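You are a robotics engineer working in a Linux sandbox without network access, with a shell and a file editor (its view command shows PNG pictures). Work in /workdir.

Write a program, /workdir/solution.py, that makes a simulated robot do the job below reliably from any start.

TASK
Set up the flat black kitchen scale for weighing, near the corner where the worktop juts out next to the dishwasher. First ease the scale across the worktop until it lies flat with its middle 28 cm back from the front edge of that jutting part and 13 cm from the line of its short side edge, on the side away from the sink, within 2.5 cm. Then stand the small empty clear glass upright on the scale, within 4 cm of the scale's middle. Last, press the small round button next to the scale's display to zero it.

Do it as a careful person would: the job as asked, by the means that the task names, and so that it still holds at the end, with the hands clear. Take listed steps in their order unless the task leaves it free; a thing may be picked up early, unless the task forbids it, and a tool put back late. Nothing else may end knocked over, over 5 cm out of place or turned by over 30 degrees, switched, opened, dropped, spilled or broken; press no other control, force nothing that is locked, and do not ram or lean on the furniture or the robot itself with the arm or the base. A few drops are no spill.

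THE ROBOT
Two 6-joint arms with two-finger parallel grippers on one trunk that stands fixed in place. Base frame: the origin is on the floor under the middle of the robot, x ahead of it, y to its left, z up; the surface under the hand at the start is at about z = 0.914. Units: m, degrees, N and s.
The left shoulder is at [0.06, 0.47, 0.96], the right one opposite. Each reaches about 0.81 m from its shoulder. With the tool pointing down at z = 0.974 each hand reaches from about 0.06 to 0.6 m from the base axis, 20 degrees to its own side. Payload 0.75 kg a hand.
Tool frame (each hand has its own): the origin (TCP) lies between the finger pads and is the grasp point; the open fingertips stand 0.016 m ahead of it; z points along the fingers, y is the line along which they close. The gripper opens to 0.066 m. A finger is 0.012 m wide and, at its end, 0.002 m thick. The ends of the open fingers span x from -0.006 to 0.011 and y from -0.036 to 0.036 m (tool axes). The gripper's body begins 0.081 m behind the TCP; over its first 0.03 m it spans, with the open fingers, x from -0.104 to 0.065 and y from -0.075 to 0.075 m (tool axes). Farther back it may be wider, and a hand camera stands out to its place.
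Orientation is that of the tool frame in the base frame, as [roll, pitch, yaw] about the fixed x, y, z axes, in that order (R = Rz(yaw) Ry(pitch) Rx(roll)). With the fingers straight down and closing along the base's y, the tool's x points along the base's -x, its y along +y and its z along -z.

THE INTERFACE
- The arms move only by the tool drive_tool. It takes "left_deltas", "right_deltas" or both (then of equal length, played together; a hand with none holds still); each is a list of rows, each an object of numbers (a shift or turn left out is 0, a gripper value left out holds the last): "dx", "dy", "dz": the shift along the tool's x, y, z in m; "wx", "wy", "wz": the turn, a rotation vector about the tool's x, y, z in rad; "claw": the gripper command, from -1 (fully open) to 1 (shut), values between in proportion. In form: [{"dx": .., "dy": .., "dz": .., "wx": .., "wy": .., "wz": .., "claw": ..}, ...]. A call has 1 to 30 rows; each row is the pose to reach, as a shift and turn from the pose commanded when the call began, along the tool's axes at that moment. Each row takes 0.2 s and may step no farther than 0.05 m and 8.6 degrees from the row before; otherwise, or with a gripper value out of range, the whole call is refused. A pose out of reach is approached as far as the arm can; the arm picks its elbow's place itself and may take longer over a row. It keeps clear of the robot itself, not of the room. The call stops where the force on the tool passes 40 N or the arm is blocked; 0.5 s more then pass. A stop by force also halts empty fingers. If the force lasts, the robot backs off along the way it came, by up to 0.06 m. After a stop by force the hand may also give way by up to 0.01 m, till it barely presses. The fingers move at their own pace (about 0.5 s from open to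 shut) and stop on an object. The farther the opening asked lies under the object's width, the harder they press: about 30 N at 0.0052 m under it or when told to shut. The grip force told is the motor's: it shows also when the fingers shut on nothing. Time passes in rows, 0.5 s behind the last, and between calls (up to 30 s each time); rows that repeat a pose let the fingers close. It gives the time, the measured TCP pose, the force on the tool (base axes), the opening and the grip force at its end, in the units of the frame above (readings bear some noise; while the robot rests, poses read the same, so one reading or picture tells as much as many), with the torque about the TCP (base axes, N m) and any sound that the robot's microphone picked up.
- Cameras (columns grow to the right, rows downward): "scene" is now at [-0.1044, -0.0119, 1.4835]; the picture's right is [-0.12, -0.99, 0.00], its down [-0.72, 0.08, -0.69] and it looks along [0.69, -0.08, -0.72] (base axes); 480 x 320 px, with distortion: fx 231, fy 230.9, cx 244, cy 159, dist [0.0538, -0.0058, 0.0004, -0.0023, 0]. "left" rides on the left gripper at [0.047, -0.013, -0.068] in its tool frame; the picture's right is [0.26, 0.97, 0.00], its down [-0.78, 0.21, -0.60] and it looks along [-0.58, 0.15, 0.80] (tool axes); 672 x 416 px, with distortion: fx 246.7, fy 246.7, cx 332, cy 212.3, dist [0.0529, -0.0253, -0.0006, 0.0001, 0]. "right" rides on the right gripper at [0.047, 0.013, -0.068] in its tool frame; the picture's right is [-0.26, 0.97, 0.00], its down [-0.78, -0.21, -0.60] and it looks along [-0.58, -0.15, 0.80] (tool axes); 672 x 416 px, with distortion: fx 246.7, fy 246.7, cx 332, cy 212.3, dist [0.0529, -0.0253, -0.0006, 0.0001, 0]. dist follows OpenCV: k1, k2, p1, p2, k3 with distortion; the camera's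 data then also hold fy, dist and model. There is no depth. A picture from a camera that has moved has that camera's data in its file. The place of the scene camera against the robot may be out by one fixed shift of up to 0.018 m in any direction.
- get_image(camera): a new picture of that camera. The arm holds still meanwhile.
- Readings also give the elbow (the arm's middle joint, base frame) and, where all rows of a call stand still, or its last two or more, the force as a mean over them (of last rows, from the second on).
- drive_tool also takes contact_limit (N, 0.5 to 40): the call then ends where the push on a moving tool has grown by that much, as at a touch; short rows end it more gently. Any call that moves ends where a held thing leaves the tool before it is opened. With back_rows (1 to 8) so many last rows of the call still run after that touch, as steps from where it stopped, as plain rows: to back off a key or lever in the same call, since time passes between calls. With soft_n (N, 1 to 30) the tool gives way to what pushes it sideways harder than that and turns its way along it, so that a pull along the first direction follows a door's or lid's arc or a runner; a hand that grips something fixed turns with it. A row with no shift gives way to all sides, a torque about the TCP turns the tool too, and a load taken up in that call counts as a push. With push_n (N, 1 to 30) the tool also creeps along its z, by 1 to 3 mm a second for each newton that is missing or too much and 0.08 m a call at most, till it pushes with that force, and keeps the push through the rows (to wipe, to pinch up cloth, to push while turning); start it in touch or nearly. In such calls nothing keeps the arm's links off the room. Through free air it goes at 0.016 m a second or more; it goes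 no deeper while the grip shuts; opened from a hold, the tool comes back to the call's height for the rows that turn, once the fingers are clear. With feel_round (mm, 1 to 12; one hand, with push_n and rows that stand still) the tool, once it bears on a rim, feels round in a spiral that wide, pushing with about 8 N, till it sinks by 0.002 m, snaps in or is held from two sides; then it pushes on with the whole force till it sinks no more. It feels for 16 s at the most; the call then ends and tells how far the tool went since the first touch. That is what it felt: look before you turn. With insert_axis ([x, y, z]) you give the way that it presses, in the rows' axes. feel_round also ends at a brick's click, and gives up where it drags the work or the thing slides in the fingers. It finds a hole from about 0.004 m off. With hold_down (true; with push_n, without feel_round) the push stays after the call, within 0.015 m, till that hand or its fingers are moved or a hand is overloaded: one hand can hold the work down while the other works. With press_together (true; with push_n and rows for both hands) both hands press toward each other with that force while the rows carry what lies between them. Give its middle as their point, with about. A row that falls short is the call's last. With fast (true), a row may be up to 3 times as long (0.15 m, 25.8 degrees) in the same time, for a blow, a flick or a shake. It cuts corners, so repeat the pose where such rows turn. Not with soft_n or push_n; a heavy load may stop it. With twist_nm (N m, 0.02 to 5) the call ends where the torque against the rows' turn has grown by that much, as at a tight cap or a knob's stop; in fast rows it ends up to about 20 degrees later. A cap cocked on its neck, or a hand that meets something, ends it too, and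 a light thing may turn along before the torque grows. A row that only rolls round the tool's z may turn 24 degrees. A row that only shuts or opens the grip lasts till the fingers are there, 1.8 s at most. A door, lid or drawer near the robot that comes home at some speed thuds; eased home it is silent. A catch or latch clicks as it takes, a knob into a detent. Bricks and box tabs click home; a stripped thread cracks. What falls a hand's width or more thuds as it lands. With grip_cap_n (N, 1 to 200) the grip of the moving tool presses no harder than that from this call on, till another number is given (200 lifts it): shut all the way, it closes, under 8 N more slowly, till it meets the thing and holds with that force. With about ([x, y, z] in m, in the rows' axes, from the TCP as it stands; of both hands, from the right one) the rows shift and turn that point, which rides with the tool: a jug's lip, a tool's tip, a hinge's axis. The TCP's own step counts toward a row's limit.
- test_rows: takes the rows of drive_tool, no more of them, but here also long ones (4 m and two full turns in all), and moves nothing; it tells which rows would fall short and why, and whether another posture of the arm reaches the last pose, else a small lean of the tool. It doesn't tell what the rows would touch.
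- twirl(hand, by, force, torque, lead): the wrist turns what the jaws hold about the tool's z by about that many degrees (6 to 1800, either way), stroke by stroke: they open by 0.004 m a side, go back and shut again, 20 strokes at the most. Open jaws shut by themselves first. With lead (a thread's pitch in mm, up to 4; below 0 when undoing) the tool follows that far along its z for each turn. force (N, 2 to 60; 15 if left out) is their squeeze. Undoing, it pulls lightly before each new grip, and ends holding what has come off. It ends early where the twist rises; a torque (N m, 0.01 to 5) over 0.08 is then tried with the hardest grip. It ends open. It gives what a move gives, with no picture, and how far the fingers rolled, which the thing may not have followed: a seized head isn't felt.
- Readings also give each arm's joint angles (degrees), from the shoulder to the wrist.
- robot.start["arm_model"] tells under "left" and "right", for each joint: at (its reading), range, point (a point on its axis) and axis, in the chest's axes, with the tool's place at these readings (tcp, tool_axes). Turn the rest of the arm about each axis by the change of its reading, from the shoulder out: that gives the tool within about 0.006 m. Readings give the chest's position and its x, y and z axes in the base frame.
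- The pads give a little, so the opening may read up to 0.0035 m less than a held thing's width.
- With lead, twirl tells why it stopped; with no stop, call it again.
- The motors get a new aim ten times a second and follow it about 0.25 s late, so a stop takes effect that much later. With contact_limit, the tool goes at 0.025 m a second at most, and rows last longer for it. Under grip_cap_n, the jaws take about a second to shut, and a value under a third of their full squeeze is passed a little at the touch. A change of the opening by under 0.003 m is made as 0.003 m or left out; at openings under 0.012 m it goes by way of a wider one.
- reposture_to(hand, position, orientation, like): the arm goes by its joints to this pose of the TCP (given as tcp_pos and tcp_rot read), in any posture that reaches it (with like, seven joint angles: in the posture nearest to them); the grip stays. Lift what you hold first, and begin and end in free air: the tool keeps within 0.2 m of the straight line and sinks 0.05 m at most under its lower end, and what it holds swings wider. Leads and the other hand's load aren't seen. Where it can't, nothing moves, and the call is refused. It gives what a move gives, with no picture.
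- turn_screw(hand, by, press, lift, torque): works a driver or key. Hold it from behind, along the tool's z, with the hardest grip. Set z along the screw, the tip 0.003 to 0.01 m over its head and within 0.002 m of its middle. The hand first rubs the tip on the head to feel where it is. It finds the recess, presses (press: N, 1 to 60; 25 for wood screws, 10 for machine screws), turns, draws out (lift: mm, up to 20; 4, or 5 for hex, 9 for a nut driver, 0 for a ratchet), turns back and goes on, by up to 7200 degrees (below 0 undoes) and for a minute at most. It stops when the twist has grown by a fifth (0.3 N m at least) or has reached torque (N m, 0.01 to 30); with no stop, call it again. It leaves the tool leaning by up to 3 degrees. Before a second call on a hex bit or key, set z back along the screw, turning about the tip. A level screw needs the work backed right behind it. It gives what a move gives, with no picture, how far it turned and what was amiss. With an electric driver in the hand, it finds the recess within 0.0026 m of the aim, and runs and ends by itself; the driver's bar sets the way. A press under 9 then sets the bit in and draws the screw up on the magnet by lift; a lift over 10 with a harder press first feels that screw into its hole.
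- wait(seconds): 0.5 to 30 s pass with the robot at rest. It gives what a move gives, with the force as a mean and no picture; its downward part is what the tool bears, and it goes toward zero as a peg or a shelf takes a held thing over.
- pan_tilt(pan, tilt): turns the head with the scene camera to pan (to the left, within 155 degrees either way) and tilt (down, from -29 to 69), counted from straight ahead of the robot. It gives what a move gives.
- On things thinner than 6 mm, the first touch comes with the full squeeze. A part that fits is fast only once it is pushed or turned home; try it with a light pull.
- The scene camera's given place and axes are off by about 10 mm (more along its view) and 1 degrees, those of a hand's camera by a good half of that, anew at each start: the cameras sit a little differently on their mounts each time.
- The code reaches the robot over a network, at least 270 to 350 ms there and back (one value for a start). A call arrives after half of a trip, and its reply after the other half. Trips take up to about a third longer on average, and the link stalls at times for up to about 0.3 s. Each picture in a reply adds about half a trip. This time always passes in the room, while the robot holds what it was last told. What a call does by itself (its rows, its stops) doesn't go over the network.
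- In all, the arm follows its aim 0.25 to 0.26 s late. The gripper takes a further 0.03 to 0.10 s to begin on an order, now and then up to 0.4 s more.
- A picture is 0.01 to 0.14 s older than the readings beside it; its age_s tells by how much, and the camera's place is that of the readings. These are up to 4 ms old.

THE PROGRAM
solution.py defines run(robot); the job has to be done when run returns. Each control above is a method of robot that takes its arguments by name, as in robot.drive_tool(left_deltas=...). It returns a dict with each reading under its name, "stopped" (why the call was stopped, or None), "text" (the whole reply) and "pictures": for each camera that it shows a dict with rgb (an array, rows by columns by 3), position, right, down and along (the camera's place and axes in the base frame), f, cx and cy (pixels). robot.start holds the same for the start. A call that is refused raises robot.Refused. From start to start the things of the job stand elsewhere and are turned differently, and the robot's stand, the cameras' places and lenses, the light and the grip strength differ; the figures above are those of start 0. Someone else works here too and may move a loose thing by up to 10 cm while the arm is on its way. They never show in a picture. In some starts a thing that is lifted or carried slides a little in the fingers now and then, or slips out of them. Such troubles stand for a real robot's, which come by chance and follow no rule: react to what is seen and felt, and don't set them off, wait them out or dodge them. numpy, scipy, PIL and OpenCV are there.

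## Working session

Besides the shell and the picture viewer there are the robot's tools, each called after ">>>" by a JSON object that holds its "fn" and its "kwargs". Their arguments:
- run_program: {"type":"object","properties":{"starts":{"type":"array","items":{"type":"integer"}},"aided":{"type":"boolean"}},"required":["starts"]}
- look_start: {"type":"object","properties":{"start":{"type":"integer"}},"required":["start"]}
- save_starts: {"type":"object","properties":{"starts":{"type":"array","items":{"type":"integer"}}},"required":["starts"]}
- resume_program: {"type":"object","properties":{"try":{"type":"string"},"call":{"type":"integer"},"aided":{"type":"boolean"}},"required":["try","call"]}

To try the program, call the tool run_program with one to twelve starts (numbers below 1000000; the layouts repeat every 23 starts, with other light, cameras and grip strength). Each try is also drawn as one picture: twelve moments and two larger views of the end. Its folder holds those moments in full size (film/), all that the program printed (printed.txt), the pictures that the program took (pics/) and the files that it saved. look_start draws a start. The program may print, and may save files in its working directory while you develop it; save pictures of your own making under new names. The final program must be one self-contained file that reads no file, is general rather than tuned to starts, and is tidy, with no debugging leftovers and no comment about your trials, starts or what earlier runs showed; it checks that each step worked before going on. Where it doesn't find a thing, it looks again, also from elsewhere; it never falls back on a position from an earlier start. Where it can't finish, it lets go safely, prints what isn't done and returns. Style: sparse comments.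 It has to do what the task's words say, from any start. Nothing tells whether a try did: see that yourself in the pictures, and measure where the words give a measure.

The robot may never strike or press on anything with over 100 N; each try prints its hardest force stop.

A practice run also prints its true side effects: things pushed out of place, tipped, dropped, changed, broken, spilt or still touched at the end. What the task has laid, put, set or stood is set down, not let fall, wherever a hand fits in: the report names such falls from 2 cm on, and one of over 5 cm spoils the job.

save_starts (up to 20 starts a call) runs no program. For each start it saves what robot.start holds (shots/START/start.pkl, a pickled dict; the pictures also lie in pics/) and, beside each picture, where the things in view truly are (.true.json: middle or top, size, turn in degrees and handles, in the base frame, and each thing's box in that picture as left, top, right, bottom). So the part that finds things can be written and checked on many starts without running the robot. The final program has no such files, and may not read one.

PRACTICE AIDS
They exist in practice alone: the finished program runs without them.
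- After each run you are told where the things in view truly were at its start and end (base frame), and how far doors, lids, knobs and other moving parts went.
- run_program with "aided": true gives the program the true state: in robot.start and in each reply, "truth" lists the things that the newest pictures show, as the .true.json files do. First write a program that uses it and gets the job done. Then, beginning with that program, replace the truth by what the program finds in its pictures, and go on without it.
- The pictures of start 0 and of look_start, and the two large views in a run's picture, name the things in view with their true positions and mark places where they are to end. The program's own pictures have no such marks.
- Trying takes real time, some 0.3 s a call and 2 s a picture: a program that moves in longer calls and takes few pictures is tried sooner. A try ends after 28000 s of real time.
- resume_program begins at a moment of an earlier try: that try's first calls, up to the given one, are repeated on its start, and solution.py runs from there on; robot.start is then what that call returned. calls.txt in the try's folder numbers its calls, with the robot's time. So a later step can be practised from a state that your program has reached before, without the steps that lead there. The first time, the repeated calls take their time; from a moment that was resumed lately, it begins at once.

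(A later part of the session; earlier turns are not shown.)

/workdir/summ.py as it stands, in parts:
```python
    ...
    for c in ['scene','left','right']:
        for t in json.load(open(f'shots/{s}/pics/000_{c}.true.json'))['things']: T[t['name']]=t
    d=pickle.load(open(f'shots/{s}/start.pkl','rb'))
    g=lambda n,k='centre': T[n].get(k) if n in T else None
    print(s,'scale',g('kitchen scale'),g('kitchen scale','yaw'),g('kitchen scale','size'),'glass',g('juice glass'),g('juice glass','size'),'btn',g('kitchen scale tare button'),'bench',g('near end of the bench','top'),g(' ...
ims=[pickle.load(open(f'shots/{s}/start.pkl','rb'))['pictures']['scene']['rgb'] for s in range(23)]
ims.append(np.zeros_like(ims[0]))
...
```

View /workdir/pics/sheet0.png

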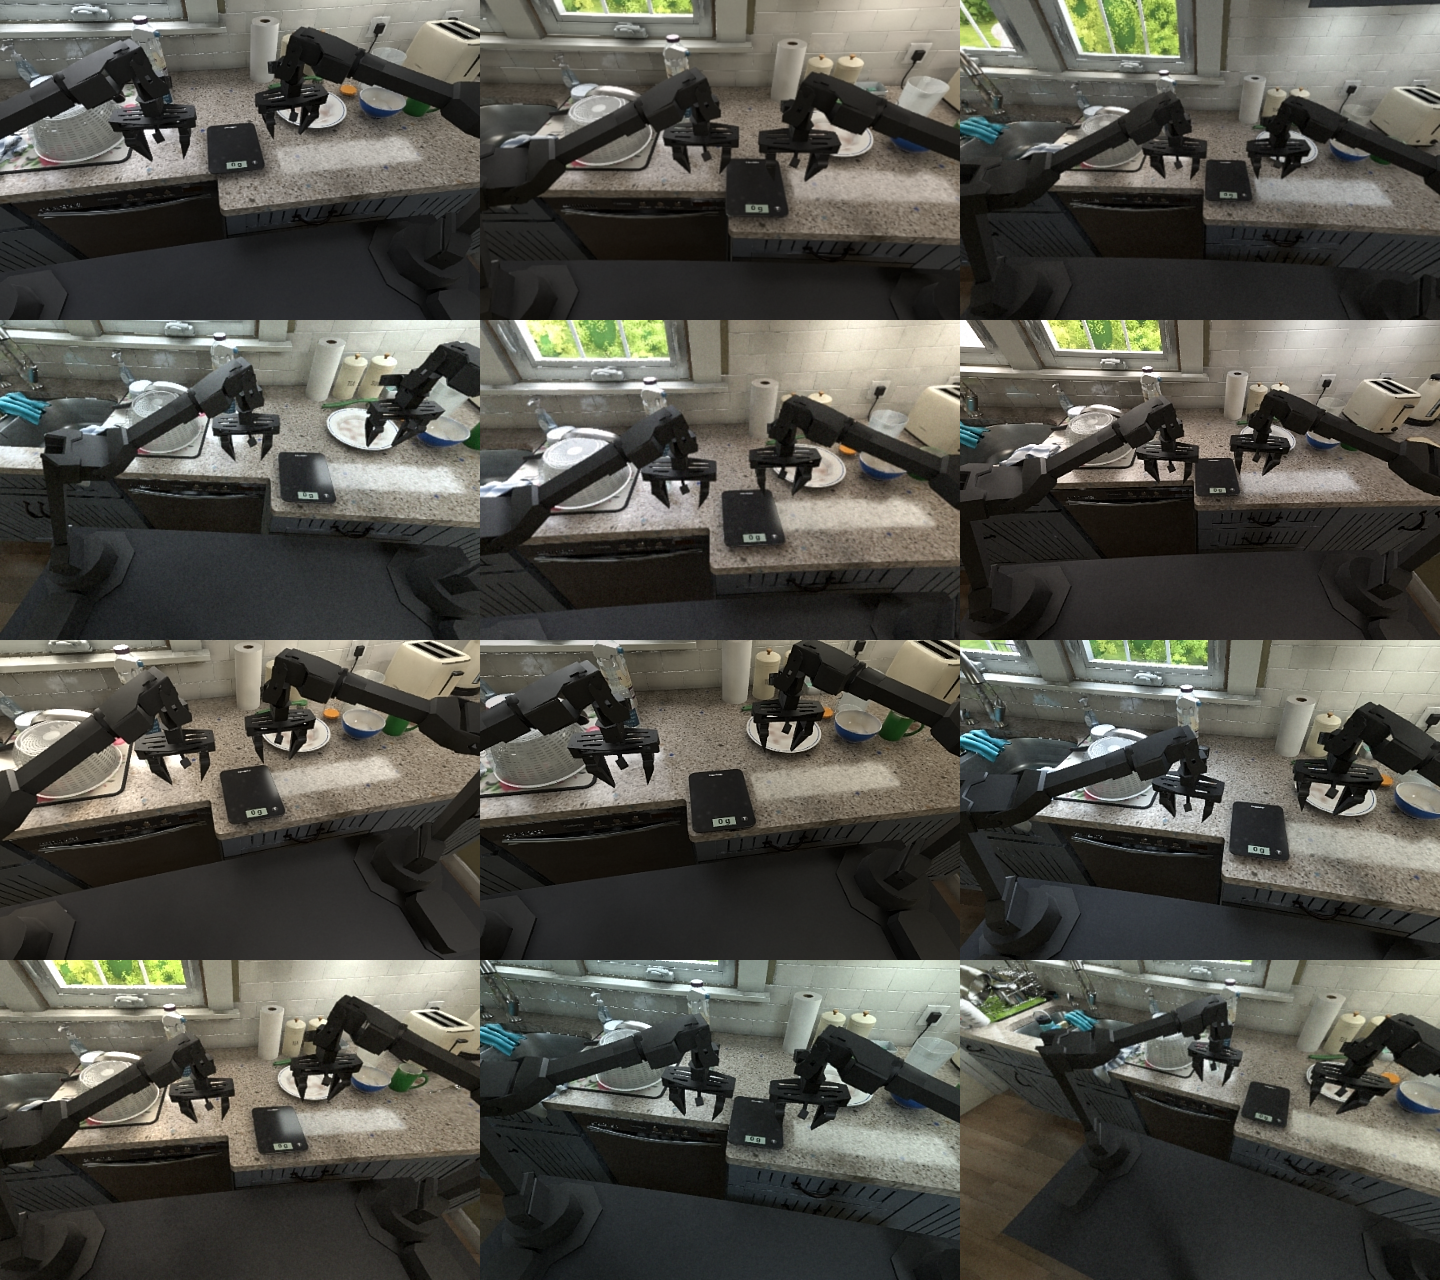

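View /workdir/pics/sheet1.png

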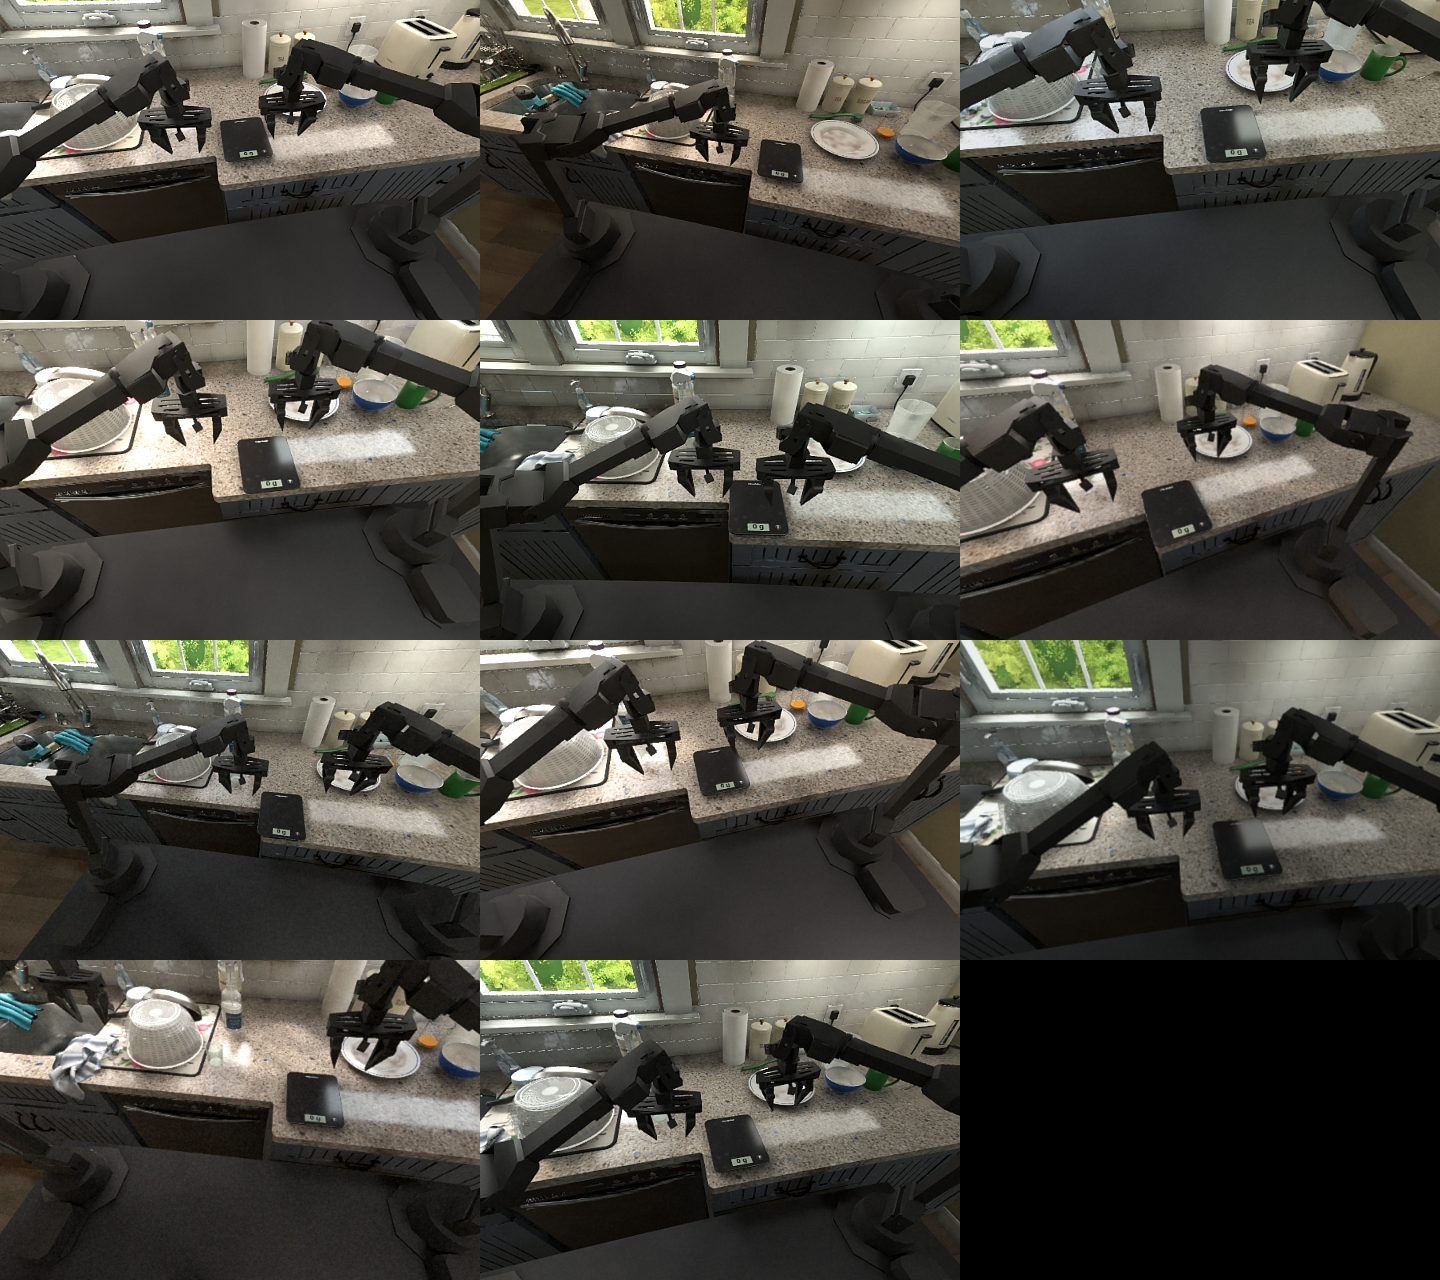

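```bash
cd /workdir; cat > v1.py <<'E'
import json,pickle,numpy as np,cv2
tiles=[]
for s in range(23):
  for c in ['scene','left']:
    d=pickle.load(open(f'shots/{s}/start.pkl','rb'))
    for t in json.load(open(f'shots/{s}/pics/000_{c}.true.json'))['things']:
        if t['name']=='juice glass' and 'box' in t:
            b=t['box']; cx,cy=(b[0]+b[2])//2,(b[1]+b[3])//2; h=int(max(b[2]-b[0],b[3]-b[1])*0.9)
            im=cv2.copyMakeBorder(d['pictures'][c]['rgb'],200,200,200,200,cv2.BORDER_CONSTANT)
            tile=cv2.resize(im[cy+200-h:cy+200+h,cx+200-h:cx+200+h],(240,240),interpolation=cv2.INTER_CUBIC)
            cv2.putText(tile,f'{s}{c}',(3,15),0,0.5,(255,0,0),1)
            tiles.append(tile)
print(len(tiles))
while len(tiles)%6: tiles.append(tiles[0]*0)
cv2.imwrite('pics/g.png',np.vstack([np.hstack(tiles[i:i+6]) for i in range(0,len(tiles),6)])[:,:,::-1])
for s in range(23):
    d=pickle.load(open(f'shots/{s}/start.pkl','rb'))
    p=d['pictures']
    print(s,d['left_tcp_pos'],d['left_tcp_rot'],d['right_tcp_pos'],d['right_tcp_rot'],p['scene']['position'],p['scene']['f'],p['left']['f'],d['head pan, tilt'],p['scene']['rgb'].shape,p['left']['rgb'].shape)
T={}
for s in range(23):
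  for c in ['scene','left','right']:
    for t in json.load(open(f'shots/{s}/pics/000_{c}.true.json'))['things']:
        if t['name'] not in T: T[t['name']]=1; print(s,{k:v for k,v in t.items() if k in('name','centre','size','foot_top_z')})
E
python3 v1.py
```

```text
33
0 [0.2717, 0.102, 1.0908] [179.5, -0.2, -180.0] [0.3109, -0.1694, 1.0913] [-179.5, -0.3, -179.9] [-0.1044 -0.0119  1.4835] 231.0 246.7 [-6.6, 46.2] (320, 480, 3) (416, 672, 3)
1 [0.2823, 0.0683, 1.0905] [179.4, -0.3, -180.0] [0.2629, -0.1227, 1.0904] [-179.3, -0.4, -179.9] [-0.1008  0.003   1.488 ] 240.4 246.7 [1.6, 43.7] (320, 480, 3) (416, 672, 3)
2 [0.2788, 0.0814, 1.1099] [179.3, -0.4, 179.9] [0.306, -0.1781, 1.091] [-179.4, -0.4, -180.0] [-9.5900e-02  1.1000e-03  1.4965e+00] 196.8 246.7 [0.6, 39.2] (320, 480, 3) (416, 672, 3)
3 [0.287, 0.0421, 1.0897] [179.3, -0.4, 179.9] [0.349, -0.3231, 1.092] [-179.7, -0.4, 179.7] [-0.1097  0.0064  1.4758] 201.9 246.7 [3.8, 50.6] (320, 480, 3) (416, 672, 3)
4 [0.2855, 0.0554, 1.09] [179.4, -0.3, 180.0] [0.3158, -0.1609, 1.091] [-179.5, -0.3, -180.0] [-0.0979 -0.0047  1.493 ] 238.0 246.7 [-2.5, 41.1] (320, 480, 3) (416, 672, 3)
5 [0.2828, 0.0665, 1.0901] [179.3, -0.3, 180.0] [0.3125, -0.1676, 1.0919] [-179.7, -0.3, -180.0] [-0.1025 -0.0043  1.4854] 190.5 246.7 [-2.3, 45.1] (320, 480, 3) (416, 672, 3)
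6 [0.2857, 0.0523, 1.0891] [179.2, -0.4, 179.9] [0.3096, -0.1721, 1.0904] [-179.4, -0.4, 180.0] [-0.1127 -0.0213  1.4748] 218.7 246.7 [-12.7, 51.2] (320, 480, 3) (416, 672, 3)
7 [0.2699, 0.1069, 1.0909] [179.4, -0.3, 179.9] [0.3438, -0.2386, 1.0915] [-179.6, -0.4, -179.9] [-0.1098 -0.0134  1.4766] 243.8 246.7 [-7.9, 50.1] (320, 480, 3) (416, 672, 3)
8 [0.2698, 0.1065, 1.0902] [179.3, -0.4, 179.9] [0.2993, -0.1897, 1.1314] [-179.5, -0.4, -179.9] [-0.1015  0.0171  1.4891] 235.1 246.7 [9.2, 43.1] (320, 480, 3) (416, 672, 3)
9 [0.2839, 0.0628, 1.0894] [179.3, -0.3, 179.9] [0.2736, -0.2248, 1.1413] [-179.5, -0.4, -179.9] [-0.1051 -0.0092  1.4821] 198.7 246.7 [-5.2, 47.0] (320, 480, 3) (416, 672, 3)
10 [0.2634, 0.1216, 1.0908] [179.5, -0.3, -180.0] [0.269, -0.1072, 1.0904] [-179.4, -0.3, 180.0] [-0.1058  0.0152  1.4822] 225.8 246.7 [8.6, 46.9] (320, 480, 3) (416, 672, 3)
11 [0.3158, 0.1608, 1.0909] [179.5, -0.5, 179.9] [0.3139, -0.1646, 1.0916] [-179.7, -0.3, -179.9] [-0.1162  0.0323  1.4745] 177.0 246.7 [19.6, 51.4] (320, 480, 3) (416, 672, 3)
12 [0.2805, 0.0746, 1.0898] [179.3, -0.2, -180.0] [0.2966, -0.1936, 1.0915] [-179.5, -0.4, 180.0] [-0.109  -0.0152  1.4779] 209.5 246.7 [-8.8, 49.4] (320, 480, 3) (416, 672, 3)
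13 [0.268, 0.111, 1.0906] [179.4, -0.3, 179.9] [0.3026, -0.7431, 1.0794] [178.5, -1.4, -180.0] [-0.1048  0.0228  1.4855] 187.4 246.7 [12.6, 45.1] (320, 480, 3) (416, 672, 3)
14 [0.2707, 0.1049, 1.0903] [179.4, -0.3, 179.9] [0.2875, -0.2075, 1.1271] [-179.6, -0.3, 180.0] [-0.1138 -0.0101  1.4714] 240.8 246.7 [-6.1, 53.2] (320, 480, 3) (416, 672, 3)
15 [0.2814, 0.0715, 1.0905] [179.4, -0.3, 179.9] [0.3055, -0.1798, 1.0911] [-179.5, -0.4, -179.9] [-0.1157 -0.0089  1.4693] 218.6 246.7 [-5.5, 54.5] (320, 480, 3) (416, 672, 3)
16 [0.2841, 0.0623, 1.0892] [179.3, -0.3, 180.0] [0.2615, -0.1259, 1.0912] [-179.4, -0.3, 180.0] [-0.0996  0.0075  1.4903] 236.8 246.7 [4.0, 42.5] (320, 480, 3) (416, 672, 3)
17 [0.2837, 0.0631, 1.0896] [179.3, -0.3, -180.0] [0.348, -0.2319, 1.091] [-179.6, -0.4, -179.9] [-0.1097 -0.0391  1.4859] 222.5 246.7 [-21.9, 44.8] (320, 480, 3) (416, 672, 3)
18 [0.277, 0.0873, 1.0899] [179.4, -0.3, -180.0] [0.2936, -0.1984, 1.1159] [-179.7, -0.3, 180.0] [-0.1063  0.0158  1.4815] 175.4 246.7 [8.9, 47.2] (320, 480, 3) (416, 672, 3)
19 [0.2844, 0.0566, 1.0896] [179.5, -0.3, -180.0] [0.308, -0.1754, 1.0911] [-179.5, -0.4, 180.0] [-0.1172 -0.0211  1.4698] 199.7 246.7 [-13.2, 54.2] (320, 480, 3) (416, 672, 3)
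20 [0.2883, 0.0336, 1.0889] [179.3, -0.4, 179.9] [0.2876, -0.2081, 1.1313] [-179.7, -0.3, -180.0] [-0.0967 -0.0132  1.4965] 229.4 246.7 [-6.8, 39.3] (320, 480, 3) (416, 672, 3)
21 [0.3971, 0.4703, 1.1304] [-179.9, -0.5, 179.9] [0.2978, -0.1921, 1.1359] [-179.6, -0.4, -179.9] [-0.1168  0.0109  1.4682] 223.1 246.7 [6.9, 55.2] (320, 480, 3) (416, 672, 3)
22 [0.2878, 0.0386, 1.0891] [179.2, -0.4, 179.8] [0.3246, -0.2641, 1.0923] [-179.9, -0.5, -179.9] [-0.102  -0.022   1.4896] 221.6 246.7 [-11.8, 42.8] (320, 480, 3) (416, 672, 3)
0 {'name': 'kitchen scale', 'centre': [0.443, -0.05, 0.923], 'size': [0.17, 0.22, 0.018], 'foot_top_z': [0.914, 0.932]}
0 {'name': 'near end of the bench', 'size': [0.35, 0.36]}
0 {'name': 'juice glass', 'centre': [0.614, 0.191, 0.952], 'size': [0.062, 0.06, 0.075], 'foot_top_z': [0.914, 0.989]}
0 {'name': 'kitchen scale tare button', 'centre': [0.357, -0.105, 0.933]}
0 {'name': 'dishwasher start button', 'centre': [0.377, 0.182, 0.808]}
0 {'name': 'dishwasher quick button', 'centre': [0.377, 0.24, 0.808]}
0 {'name': 'dishwasher power button', 'centre': [0.377, 0.298, 0.808]}
0 {'name': 'used dinner plate', 'centre': [0.615, -0.36, 0.926], 'size': [0.27, 0.266, 0.025], 'foot_top_z': [0.914, 0.939]}
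0 {'name': 'cutlery drawer', 'centre': [0.526, -0.289, 0.751]}
0 {'name': 'spray trigger', 'centre': [0.715, 0.165, 1.144]}
3 {'name': 'used cereal bowl', 'centre': [0.56, -0.65, 0.948], 'size': [0.15, 0.148, 0.068], 'foot_top_z': [0.914, 0.982]}
13 {'name': 'used coffee mug', 'centre': [0.59, -0.76, 0.961], 'size': [0.116, 0.078, 0.095], 'foot_top_z': [0.914, 1.009]}
13 {'name': 'teaspoon', 'centre': [0.56, -0.92, 0.921], 'size': [0.14, 0.029, 0.014], 'foot_top_z': [0.914, 0.928]}
21 {'name': 'salad spinner bowl', 'centre': [0.588, 0.392, 0.984], 'size': [0.278, 0.274, 0.128], 'foot_top_z': [0.92, 1.048]}
21 {'name': 'salad spinner basket', 'centre': [0.588, 0.392, 0.977], 'size': [0.256, 0.252, 0.113], 'foot_top_z': [0.92, 1.033]}
21 {'name': 'striped tea towel', 'centre': [0.478, 0.648, 0.929]}
21 {'name': 'frying pan', 'centre': [0.699, 0.47, 0.986], 'size': [0.43, 0.217, 0.084], 'foot_top_z': [0.845, 1.126]}
21 {'name': 'printed drying mat', 'centre': [0.666, 0.453, 0.917], 'size': [0.45, 0.476, 0.006], 'foot_top_z': [0.914, 0.92]}
```

View /workdir/pics/g.png

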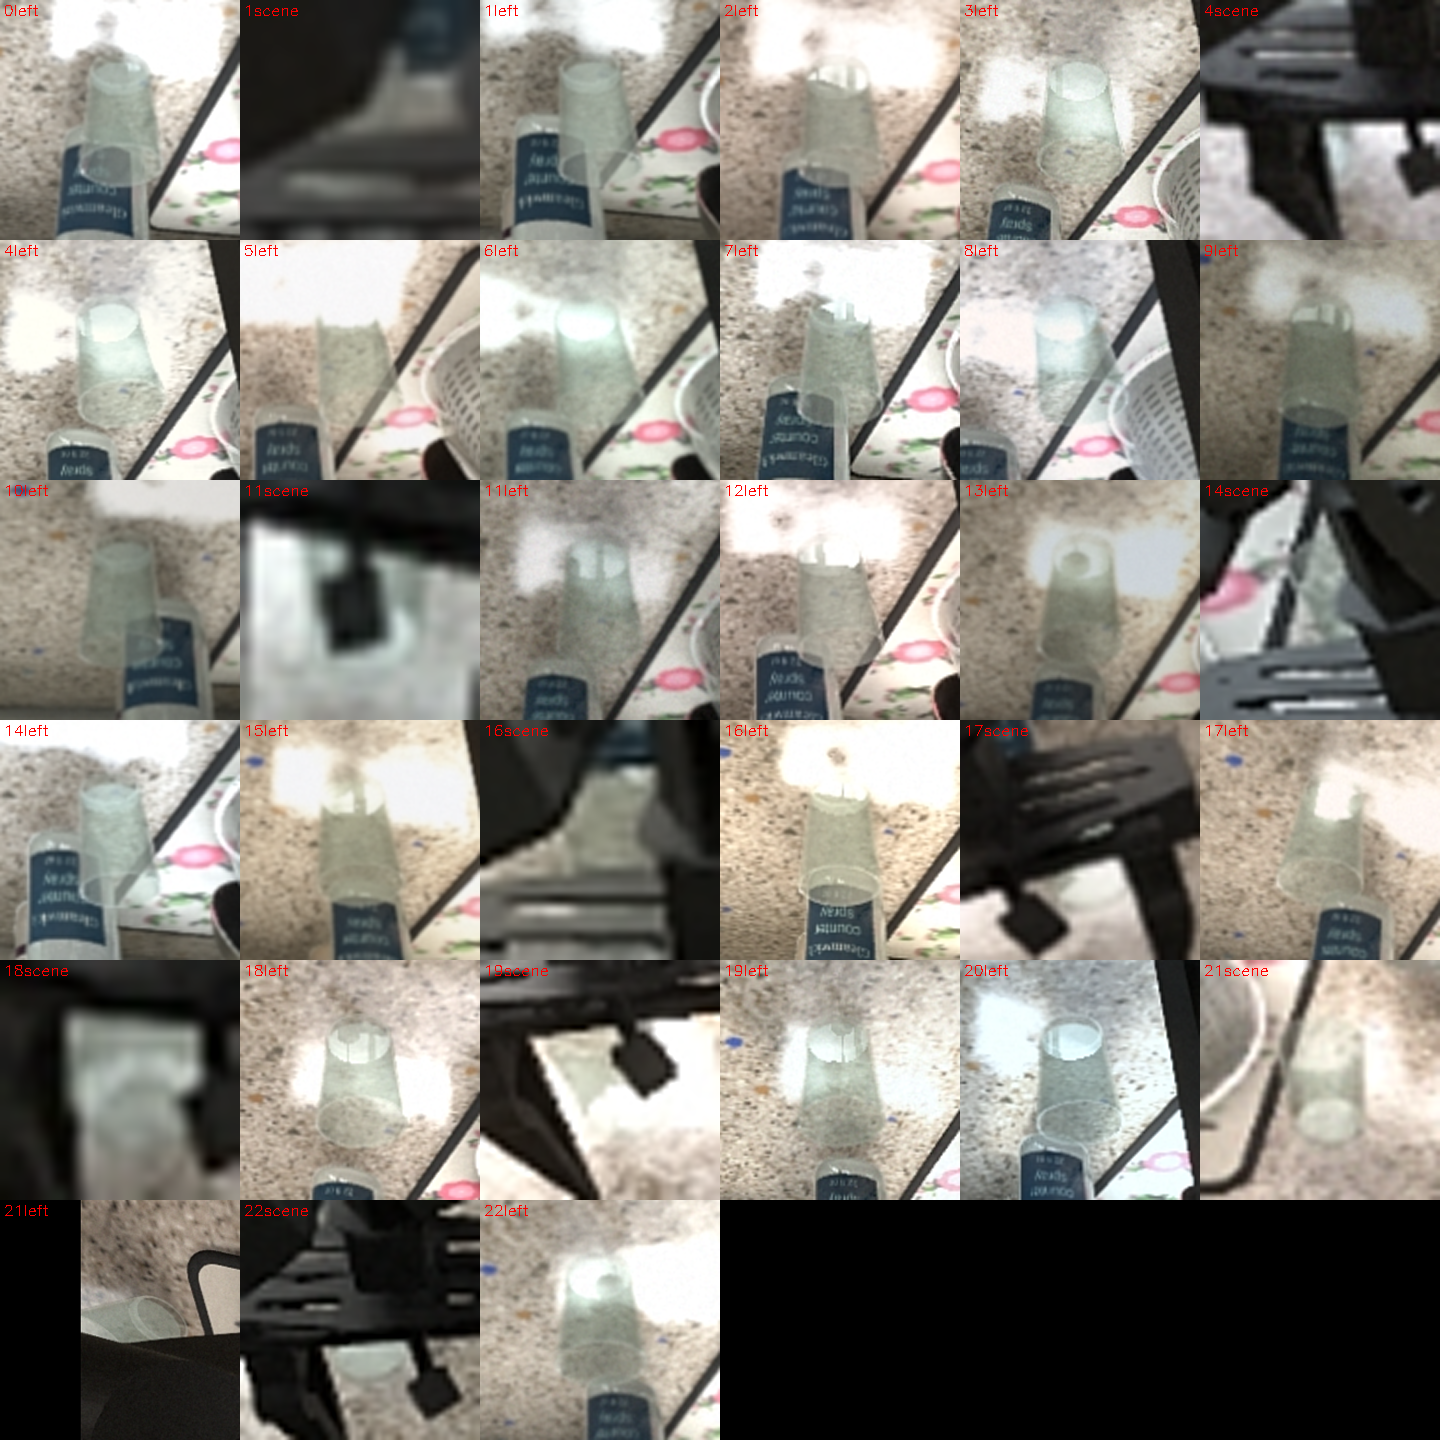

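```bash
mkdir -p /workdir/dev; cd /workdir; cat > dev/base.py <<'E'
import numpy as np, cv2, pickle
from scipy.spatial.transform import Rotation as Rot
SH={'left':np.array([0.06,0.47,0.96]),'right':np.array([0.06,-0.47,0.96])}
def tool_rot(az,tilt=0,roll=0):
    return Rot.from_euler('ZY',[az,-tilt],degrees=True).as_matrix()@np.diag([-1.,1,-1])@Rot.from_euler('z',roll,degrees=True).as_matrix()
def azim(h,p):
    return np.degrees(np.arctan2(p[1]-SH[h][1],p[0]-SH[h][0]))
class Bot:
    def __init__(s,robot):
        s.r=robot; s.last=robot.start; s.cmd={}; s.log=[]
        for h in SH: s.cmd[h]=s.pose(h)
        s.truth={}; s.note(robot.start)
    def note(s,res):
        s.last=res
        tr=res.get('truth')
        if tr:
            for t in (tr['things'] if isinstance(tr,dict) and 'things' in tr else tr):
                if isinstance(t,dict): s.truth[t['name']]=t
        return res
    def pose(s,h):
        return np.array(s.last[h+'_tcp_pos']),Rot.from_euler('xyz',s.last[h+'_tcp_rot'],degrees=True).as_matrix()
    def rep(s,h,tag=''):
        p,R=s.pose(h); pc,Rc=s.cmd[h]
        print(tag,h,'t',s.last['clock'],'p',p,'err mm',np.round((p-pc)*1000,1),'rot',np.round(Rot.from_matrix(R@Rc.T).as_rotvec(degrees=True),1),'q',s.last[h+'_joint angles'],'F',s.last[h+'_contact_force'],'w',s.last[h+'_gripper_width'],s.last[h+'_gripper_force'],'stop',s.last['stopped'],'pics',list(s.last.get('pictures',{})))
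    def rows(s,h,path,claw=None):
        p0,R0=s.cmd[h]; out=[]
        for p,R in path:
            d=R0.T@(p-p0); w=Rot.from_matrix(R0.T@R).as_rotvec()
            row=dict(zip(('dx','dy','dz','wx','wy','wz'),map(float,(*d,*w))))
            if claw is not None: row['claw']=claw
            out.append(row)
        return out
    def line(s,h,p,R,step=0.03,ang=6):
        p0,R0=s.cmd[h]; p=np.array(p,float); R=R0 if R is None else R
        w=Rot.from_matrix(R0.T@R).as_rotvec()
        n=int(max(1,np.ceil(np.linalg.norm(p-p0)/step),np.ceil(np.degrees(np.linalg.norm(w))/ang)))
        return [(p0+(p-p0)*k/n,R0@Rot.from_rotvec(w*k/n).as_matrix()) for k in range(1,n+1)]
    def play(s,h,path,claw=None,**kw):
        for i in range(0,len(path),30):
            part=path[i:i+30]
            s.note(s.r.drive_tool(**{h+'_deltas':s.rows(h,part,claw)},**kw))
            s.cmd[h]=part[-1]
            if s.last['stopped']:
                s.cmd[h]=s.pose(h); return False
        return True
    def move(s,h,p,R=None,step=0.03,claw=None,**kw):
        return s.play(h,s.line(h,p,R,step),claw,**kw)
    def repost(s,h,p,R,like=None):
        kw={} if like is None else {'like':like}
        s.note(s.r.reposture_to(hand=h,position=[float(v) for v in p],orientation=[float(v) for v in Rot.from_matrix(R).as_euler('xyz',degrees=True)],**kw))
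        s.cmd[h]=(np.array(p,float),R)
    def pic(s,cam,tag=''):
        res=s.note(s.r.get_image(camera=cam)); P=res['pictures'][cam]
        s.log.append(dict(tag=tag,cam=cam,pic=P,truth=dict(s.truth),read={k:v for k,v in res.items() if k not in('pictures','truth')}))
        pickle.dump(s.log,open('log.pkl','wb'))
        return P
E
cat > dev/e1.py <<'E'
def run(robot):
    print(type(robot.start.get('truth')), str(robot.start.get('truth'))[:300])
    b=Bot(robot)
    for h,sg in (('left',1),('right',-1)):
        p=np.array([0.30,sg*0.44,1.16])
        b.move(h,p,tool_rot(azim(h,p)))
        b.rep(h,'park')
    print(b.last['text'])
    b.note(robot.pan_tilt(pan=0,tilt=45)); print(b.last['text'], list(b.last.get('pictures',{})))
    b.pic('scene','s0'); print(b.last['text'])
    g=np.array(b.truth['juice glass']['centre'])
    az=azim('left',g); u=np.array([np.cos(np.radians(az)),np.sin(np.radians(az)),0])
    for back,z,tilt in ((0.2,1.12,10),(0.14,1.07,30),(0.12,1.04,45),(0.10,1.02,62),(0.07,0.995,62),(0.05,0.985,62)):
        p=g-u*back; p[2]=z
        b.move('left',p,tool_rot(az,tilt)); b.rep('left','pre')
        b.pic('left',f'{back} {tilt}')
    b.pic('scene','s1')
E
cat dev/base.py dev/e1.py > solution.py
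```

```text
(no output)
```

>>> {"fn": "run_program", "kwargs": {"starts": [0], "aided": true}}

```text
start 0: the program ran to its end; ended at 21 s after 17 calls; force stops 0; side effects: none; picture: runs/004_start0/film.png
truly, at the start (base frame, m): kitchen scale middle [0.443, -0.05, 0.923], turned -90.0 degrees; near end of the bench top [0.655, -0.045, 0.914], turned -90.0 degrees; juice glass middle [0.614, 0.191, 0.952], turned -112.0 degrees; kitchen scale tare button middle [0.357, -0.105, 0.933], slid to -0.0 (shut 0.0, open 0.002); dishwasher start button middle [0.377, 0.182, 0.808], slid to -0.0 (shut 0.0, open 0.003); dishwasher quick button middle [0.377, 0.24, 0.808], slid to -0.0 (shut 0.0, open 0.003); dishwasher power button middle [0.377, 0.298, 0.808], slid to -0.0 (shut 0.0, open 0.003); used dinner plate middle [0.615, -0.36, 0.926], turned -90.0 degrees; cutlery drawer middle [0.526, -0.289, 0.751], slid to 0.0 (shut 0.0, open 0.59); spray trigger middle [0.715, 0.165, 1.144], turned to -0.0 degrees (shut 0.0, open 22.0)
truly, at the end (base frame, m): kitchen scale middle [0.443, -0.05, 0.923], turned -90.0 degrees; near end of the bench top [0.655, -0.045, 0.914], turned -90.0 degrees; juice glass middle [0.614, 0.191, 0.952], turned -112.0 degrees; kitchen scale tare button middle [0.357, -0.105, 0.933], slid to -0.0 (shut 0.0, open 0.002); spray bottle middle [0.728, 0.193, 1.053], turned -115.0 degrees; salad spinner basket middle [0.588, 0.442, 0.977], turned -90.0 degrees; salad spinner bowl middle [0.588, 0.442, 0.984], turned -90.0 degrees; spray trigger middle [0.715, 0.165, 1.144], turned to -0.0 degrees (shut 0.0, open 22.0); dishwasher quick button middle [0.377, 0.24, 0.808], slid to -0.0 (shut 0.0, open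 0.003); dishwasher start button middle [0.377, 0.182, 0.808], slid to -0.0 (shut 0.0, open 0.003); dishwasher power button middle [0.377, 0.298, 0.808], slid to -0.0 (shut 0.0, open 0.003); frying pan middle [0.699, 0.52, 0.986], turned 77.0 degrees; printed drying mat middle [0.666, 0.503, 0.917], turned -90.0 degrees; cooking oil bottle middle [0.884, 0.23, 1.042], turned -152.0 degrees; oil bottle cap middle [0.884, 0.23, 1.166], turned -152.0 degrees; used cereal bowl middle [0.56, -0.6, 0.948], turned -90.0 degrees
truly, parts that move: kitchen scale tare button slides from 0 (shut) to 2 (open) mm: -0 at the start, -0 to -0 on the way, -0 at the end; dishwasher start button slides from 0 (shut) to 3 (open) mm: -0 at the start, -0 to -0 on the way, -0 at the end; dishwasher quick button slides from 0 (shut) to 3 (open) mm: -0 at the start, -0 to -0 on the way, -0 at the end; dishwasher power button slides from 0 (shut) to 3 (open) mm: -0 at the start, -0 to -0 on the way, -0 at the end; cutlery drawer slides from 0 (shut) to 590 (open) mm: 0 at the start, 0 to 0 on the way, 0 at the end; spray trigger turns from 0 (shut) to 22 (open) degrees: -0 at the start, -0 to -0 on the way, -0 at the end
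torque: [-0.07, -0.39, 0.01]
left_gripper_width: 0.066
left_gripper_force: 0.2
left_joint angles: [6.1, -18.4, 0.0, 91.2, 1.0, 108.4, -0.9]
left_elbow: [0.0218, 0.4738, 1.2631]
right_tcp_pos: [0.3032, -0.4391, 1.153]
right_tcp_rot: [179.2, -0.9, -172.8]
right_contact_force: [4.1, 1.1, -6.0]
right_torque: [0.08, -0.32, -0.07]
right_gripper_width: 0.066
right_gripper_force: 0.1
right_joint angles: [6.7, -18.4, 0.0, 91.1, 0.8, 108.2, -0.4]
right_elbow: [0.0221, -0.4739, 1.263]
right joints allow a turn about the tool's z of: [170.0, -170.0]
chest position: [0.0002, 0.0, 0.9599]
chest axes: [[1.0, 0.0, 0.0], [0.0, 1.0, 0.0], [0.0, 0.0, 1.0]]
head pan, tilt: [-6.6, 46.2]
clock: 7.5
left_tcp_pos: [0.3026, 0.4409, 1.1526]
left_tcp_rot: [-179.0, -1.1, 172.8]
left_contact_force: [4.3, -0.8, -4.9]
left_torque: [-0.08, -0.33, -0.02]
left_gripper_width: 0.066
left_gripper_force: 0.2
left_joint angles: [6.1, -18.4, 0.0, 91.2, 1.0, 108.4, -0.9]
left_elbow: [0.0218, 0.4738, 1.2631]
right_tcp_pos: [0.3021, -0.4408, 1.1537]
right_tcp_rot: [179.2, -1.0, -172.9]
right_contact_force: [1.1, 1.5, -6.4]
right_torque: [-0.05, -0.38, -0.05]
right_gripper_width: 0.066
right_gripper_force: 0.1
right_joint angles: [6.3, -18.5, 0.0, 91.0, 0.8, 108.5, -0.6]
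right_elbow: [0.0211, -0.474, 1.2631]
chest position: [0.0002, 0.0, 0.9599]
chest axes: [[1.0, 0.0, 0.0], [0.0, 1.0, 0.0], [0.0, 0.0, 1.0]]
head pan, tilt: [0.1, 44.9] []
taken
pre left t 10.4 p [0.4314 0.2867 1.1203] err mm [-4.   5.7  0.3] rot [-0.5  0.8  0.4] q [25.9, 5.5, 0.0, 72.0, 0.9, 92.9, -0.3] F [-15.4, 7.8, -9.6] w 0.066 0.1 stop None pics []
pre left t 12.6 p [0.4912 0.2555 1.0598] err mm [  2.2   1.5 -10.2] rot [0.3 1.8 0.3] q [26.2, 5.5, 0.0, 87.8, 0.6, 58.6, -0.3] F [17.8, -8.1, 6.2] w 0.066 0.0 stop None pics []
pre left t 14.7 p [0.5092 0.2454 1.028 ] err mm [  2.4   0.4 -12. ] rot [ 0.4  1.8 -0.1] q [26.3, 3.4, 0.0, 102.5, 1.2, 31.0, -1.0] F [17.6, -8.9, 1.3] w 0.066 0.1 stop None pics []
pre left t 16.6 p [0.5246 0.2369 1.0251] err mm [-0.1  0.9  5.1] rot [-0.4  0.2  0.2] q [26.6, 3.3, 0.0, 113.9, 5.9, 0.9, -5.4] F [3.6, -1.3, 6.3] w 0.066 0.1 stop None pics []
pre left t 18.4 p [0.5464 0.2227 0.9945] err mm [-5.1  0.2 -0.5] rot [-0.3  0.9  0.1] q [27.0, 10.4, 0.0, 110.4, 0.2, -2.0, 0.5] F [-13.9, 6.7, 1.7] w 0.066 0.0 stop None pics []
pre left t 20.0 p [0.564  0.2141 0.9845] err mm [-5.3  0.6 -0.5] rot [-0.1  0.9 -0. ] q [26.9, 14.6, 0.0, 106.5, -3.1, -2.2, 3.5] F [-13.9, 7.3, 1.1] w 0.066 0.0 stop None pics []
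```

```bash
cd /workdir; ls runs/004_start0 runs/004_start0/pics; head -c 900 runs/004_start0/printed.txt; cat > dev/show.py <<'E'
import sys,pickle,cv2,numpy as np
L=pickle.load(open(sys.argv[1]+'/log.pkl','rb'))
idx=[int(a) for a in sys.argv[2:]] or range(len(L))
ims=[]
for i in idx:
    e=L[i]; im=e['pic']['rgb']
    if e['cam']!='scene': im=im[::-1,::-1]
    im=cv2.resize(np.ascontiguousarray(im),(672,416) if e['cam']!='scene' else (624,416),interpolation=cv2.INTER_CUBIC)
    im=cv2.copyMakeBorder(im,0,0,0,672-im.shape[1],cv2.BORDER_CONSTANT)
    cv2.putText(im,f"{i} {e['cam']} {e['tag']}",(3,15),0,0.5,(255,0,0),1); ims.append(im)
if len(ims)%2: ims.append(ims[0]*0)
cv2.imwrite('/workdir/pics/v.png',np.vstack([np.hstack(ims[i:i+2]) for i in range(0,len(ims),2)])[:,:,::-1])
E
python3 dev/show.py runs/004_start0
```

```text
runs/004_start0:
calls.txt
film
film.png
log.pkl
pics
printed.txt
solution.py

runs/004_start0/pics:
000_left.json
000_left.png
000_right.json
000_right.png
000_scene.json
000_scene.png
005_scene.json
005_scene.png
007_left.json
007_left.png
009_left.json
009_left.png
012_left.json
012_left.png
014_left.json
014_left.png
017_left.json
017_left.png
019_left.json
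019_left.png
020_scene.json
020_scene.png
<class 'list'> [{'name': 'kitchen scale', 'centre': [0.443, -0.05, 0.923], 'size': [0.17, 0.22, 0.018], 'yaw': -90.0, 'tilt': 0, 'foot_top_z': [0.914, 0.932]}, {'name': 'near end of the bench', 'top': [0.655, -0.045, 0.914], 'size': [0.35, 0.36], 'yaw': -90.0}, {'name': 'juice glass', 'centre': [0.614, 0.191, 0.95
park left t 3.1 p [0.3028 0.4404 1.151 ] err mm [ 2.8  0.4 -9. ] rot [-0.7  1.5 -0.1] q [6.3, -18.3, 0.0, 91.4, 0.9, 108.3, -0.7] F [1.2, -1.0, -9.6] w 0.066 0.1 stop None pics []
park right t 6.0 p [ 0.3032 -0.4391  1.153 ] err mm [ 3.2  0.9 -7. ] rot [0.7 1.  0.1] q [6.7, -18.4, 0.0, 91.1, 0.8, 108.2, -0.4] F [4.1, 1.1, -6.0] w 0.066 0.1 stop None pics []
clock: 6.0
left_tcp_pos: [0.3027, 0.4409, 1.1522]
left_tcp_rot: [-179.0, -1.2, 172.8]
left_contact_force: [2.4, -1.3, -7.1]
left_torque: [-0.07, -0.39, 0.01]
left_gripper_width: 0.066
left_gripper_force: 0.2
left_joint angle
```

View /workdir/pics/v.png

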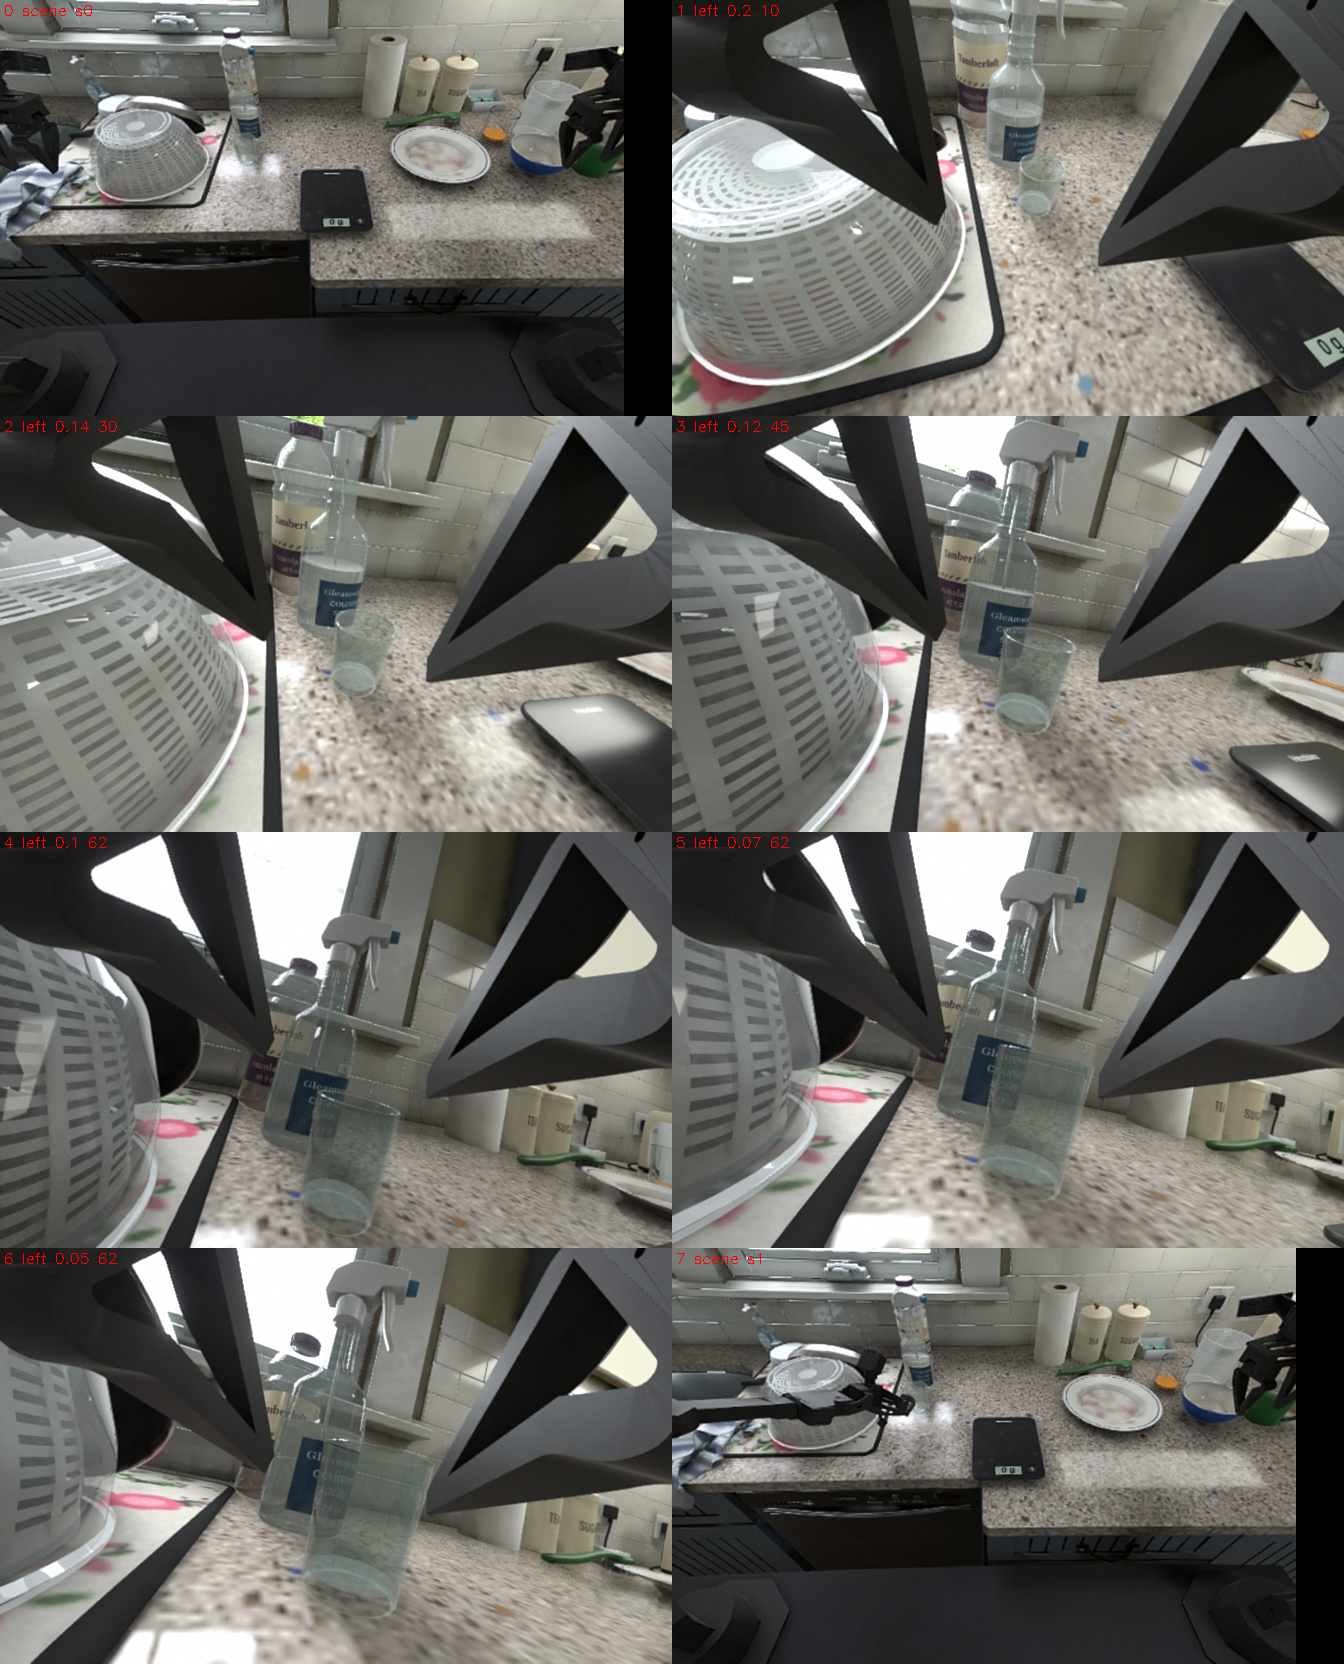

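```bash
cd /workdir; cat > dev/cam.py <<'E'
import numpy as np, cv2
from scipy.spatial.transform import Rotation as Rot
def camR(P): 
    M=np.array([P['right'],P['down'],P['along']],float); u,_,vt=np.linalg.svd(M); return u@vt
def K(P): return np.array([[P['f'],0,P['cx']],[0,P.get('fy',P['f']),P['cy']],[0,0,1.]])
def proj(P,X):
    X=np.asarray(X,float); c=(X.reshape(-1,3)-P['position'])@camR(P).T
    uv,_=cv2.projectPoints(c,np.zeros(3),np.zeros(3),K(P),np.array(P['dist'],float))
    return uv.reshape(X.shape[:-1]+(2,))
def circ(c,r,z,n=48):
    a=np.linspace(0,2*np.pi,n,endpoint=False); return np.c_[c[0]+r*np.cos(a),c[1]+r*np.sin(a),np.full(n,z)]
E
cat > dev/ov.py <<'E'
import sys,pickle; sys.path.insert(0,'dev')
from cam import *
L=pickle.load(open(sys.argv[1]+'/log.pkl','rb'))
tiles=[]
for e in L:
    P=e['pic']; g=e['truth']['juice glass']['centre']
    uv=np.vstack([proj(P,circ(g,.024,.914)),proj(P,circ(g,.03,.989))]); c=(uv.max(0)+uv.min(0))/2; h=(uv.max(0)-uv.min(0)).max()*.8
    s=340/(2*h); M=np.array([[s,0,170-s*c[0]],[0,s,170-s*c[1]]])
    im=cv2.warpAffine(P['rgb'],M,(340,340),flags=cv2.INTER_CUBIC)
    f=np.log(im.astype(float)+8); t=f[...,1]-0.5*(f[...,0]+f[...,2]); t2=f[...,1]-f[...,0]
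    tt=np.clip((t2-np.median(t2))*1200+80,0,255).astype(np.uint8)
    for q in (uv[:48],uv[48:]): cv2.polylines(im,[np.int32((q@M[:,:2].T+M[:,2])*16)],True,(255,0,0),1,cv2.LINE_AA,4)
    t=np.vstack([im,np.dstack([tt]*3)]) if e['cam']=='scene' else np.vstack([im[::-1,::-1],np.dstack([tt]*3)[::-1,::-1]])
    tiles.append(t)
cv2.imwrite('pics/v.png',np.vstack([np.hstack(tiles[:4]),np.hstack(tiles[4:8])])[:,:,::-1])
E
python3 dev/ov.py runs/004_start0
```

```text
(no output)
```

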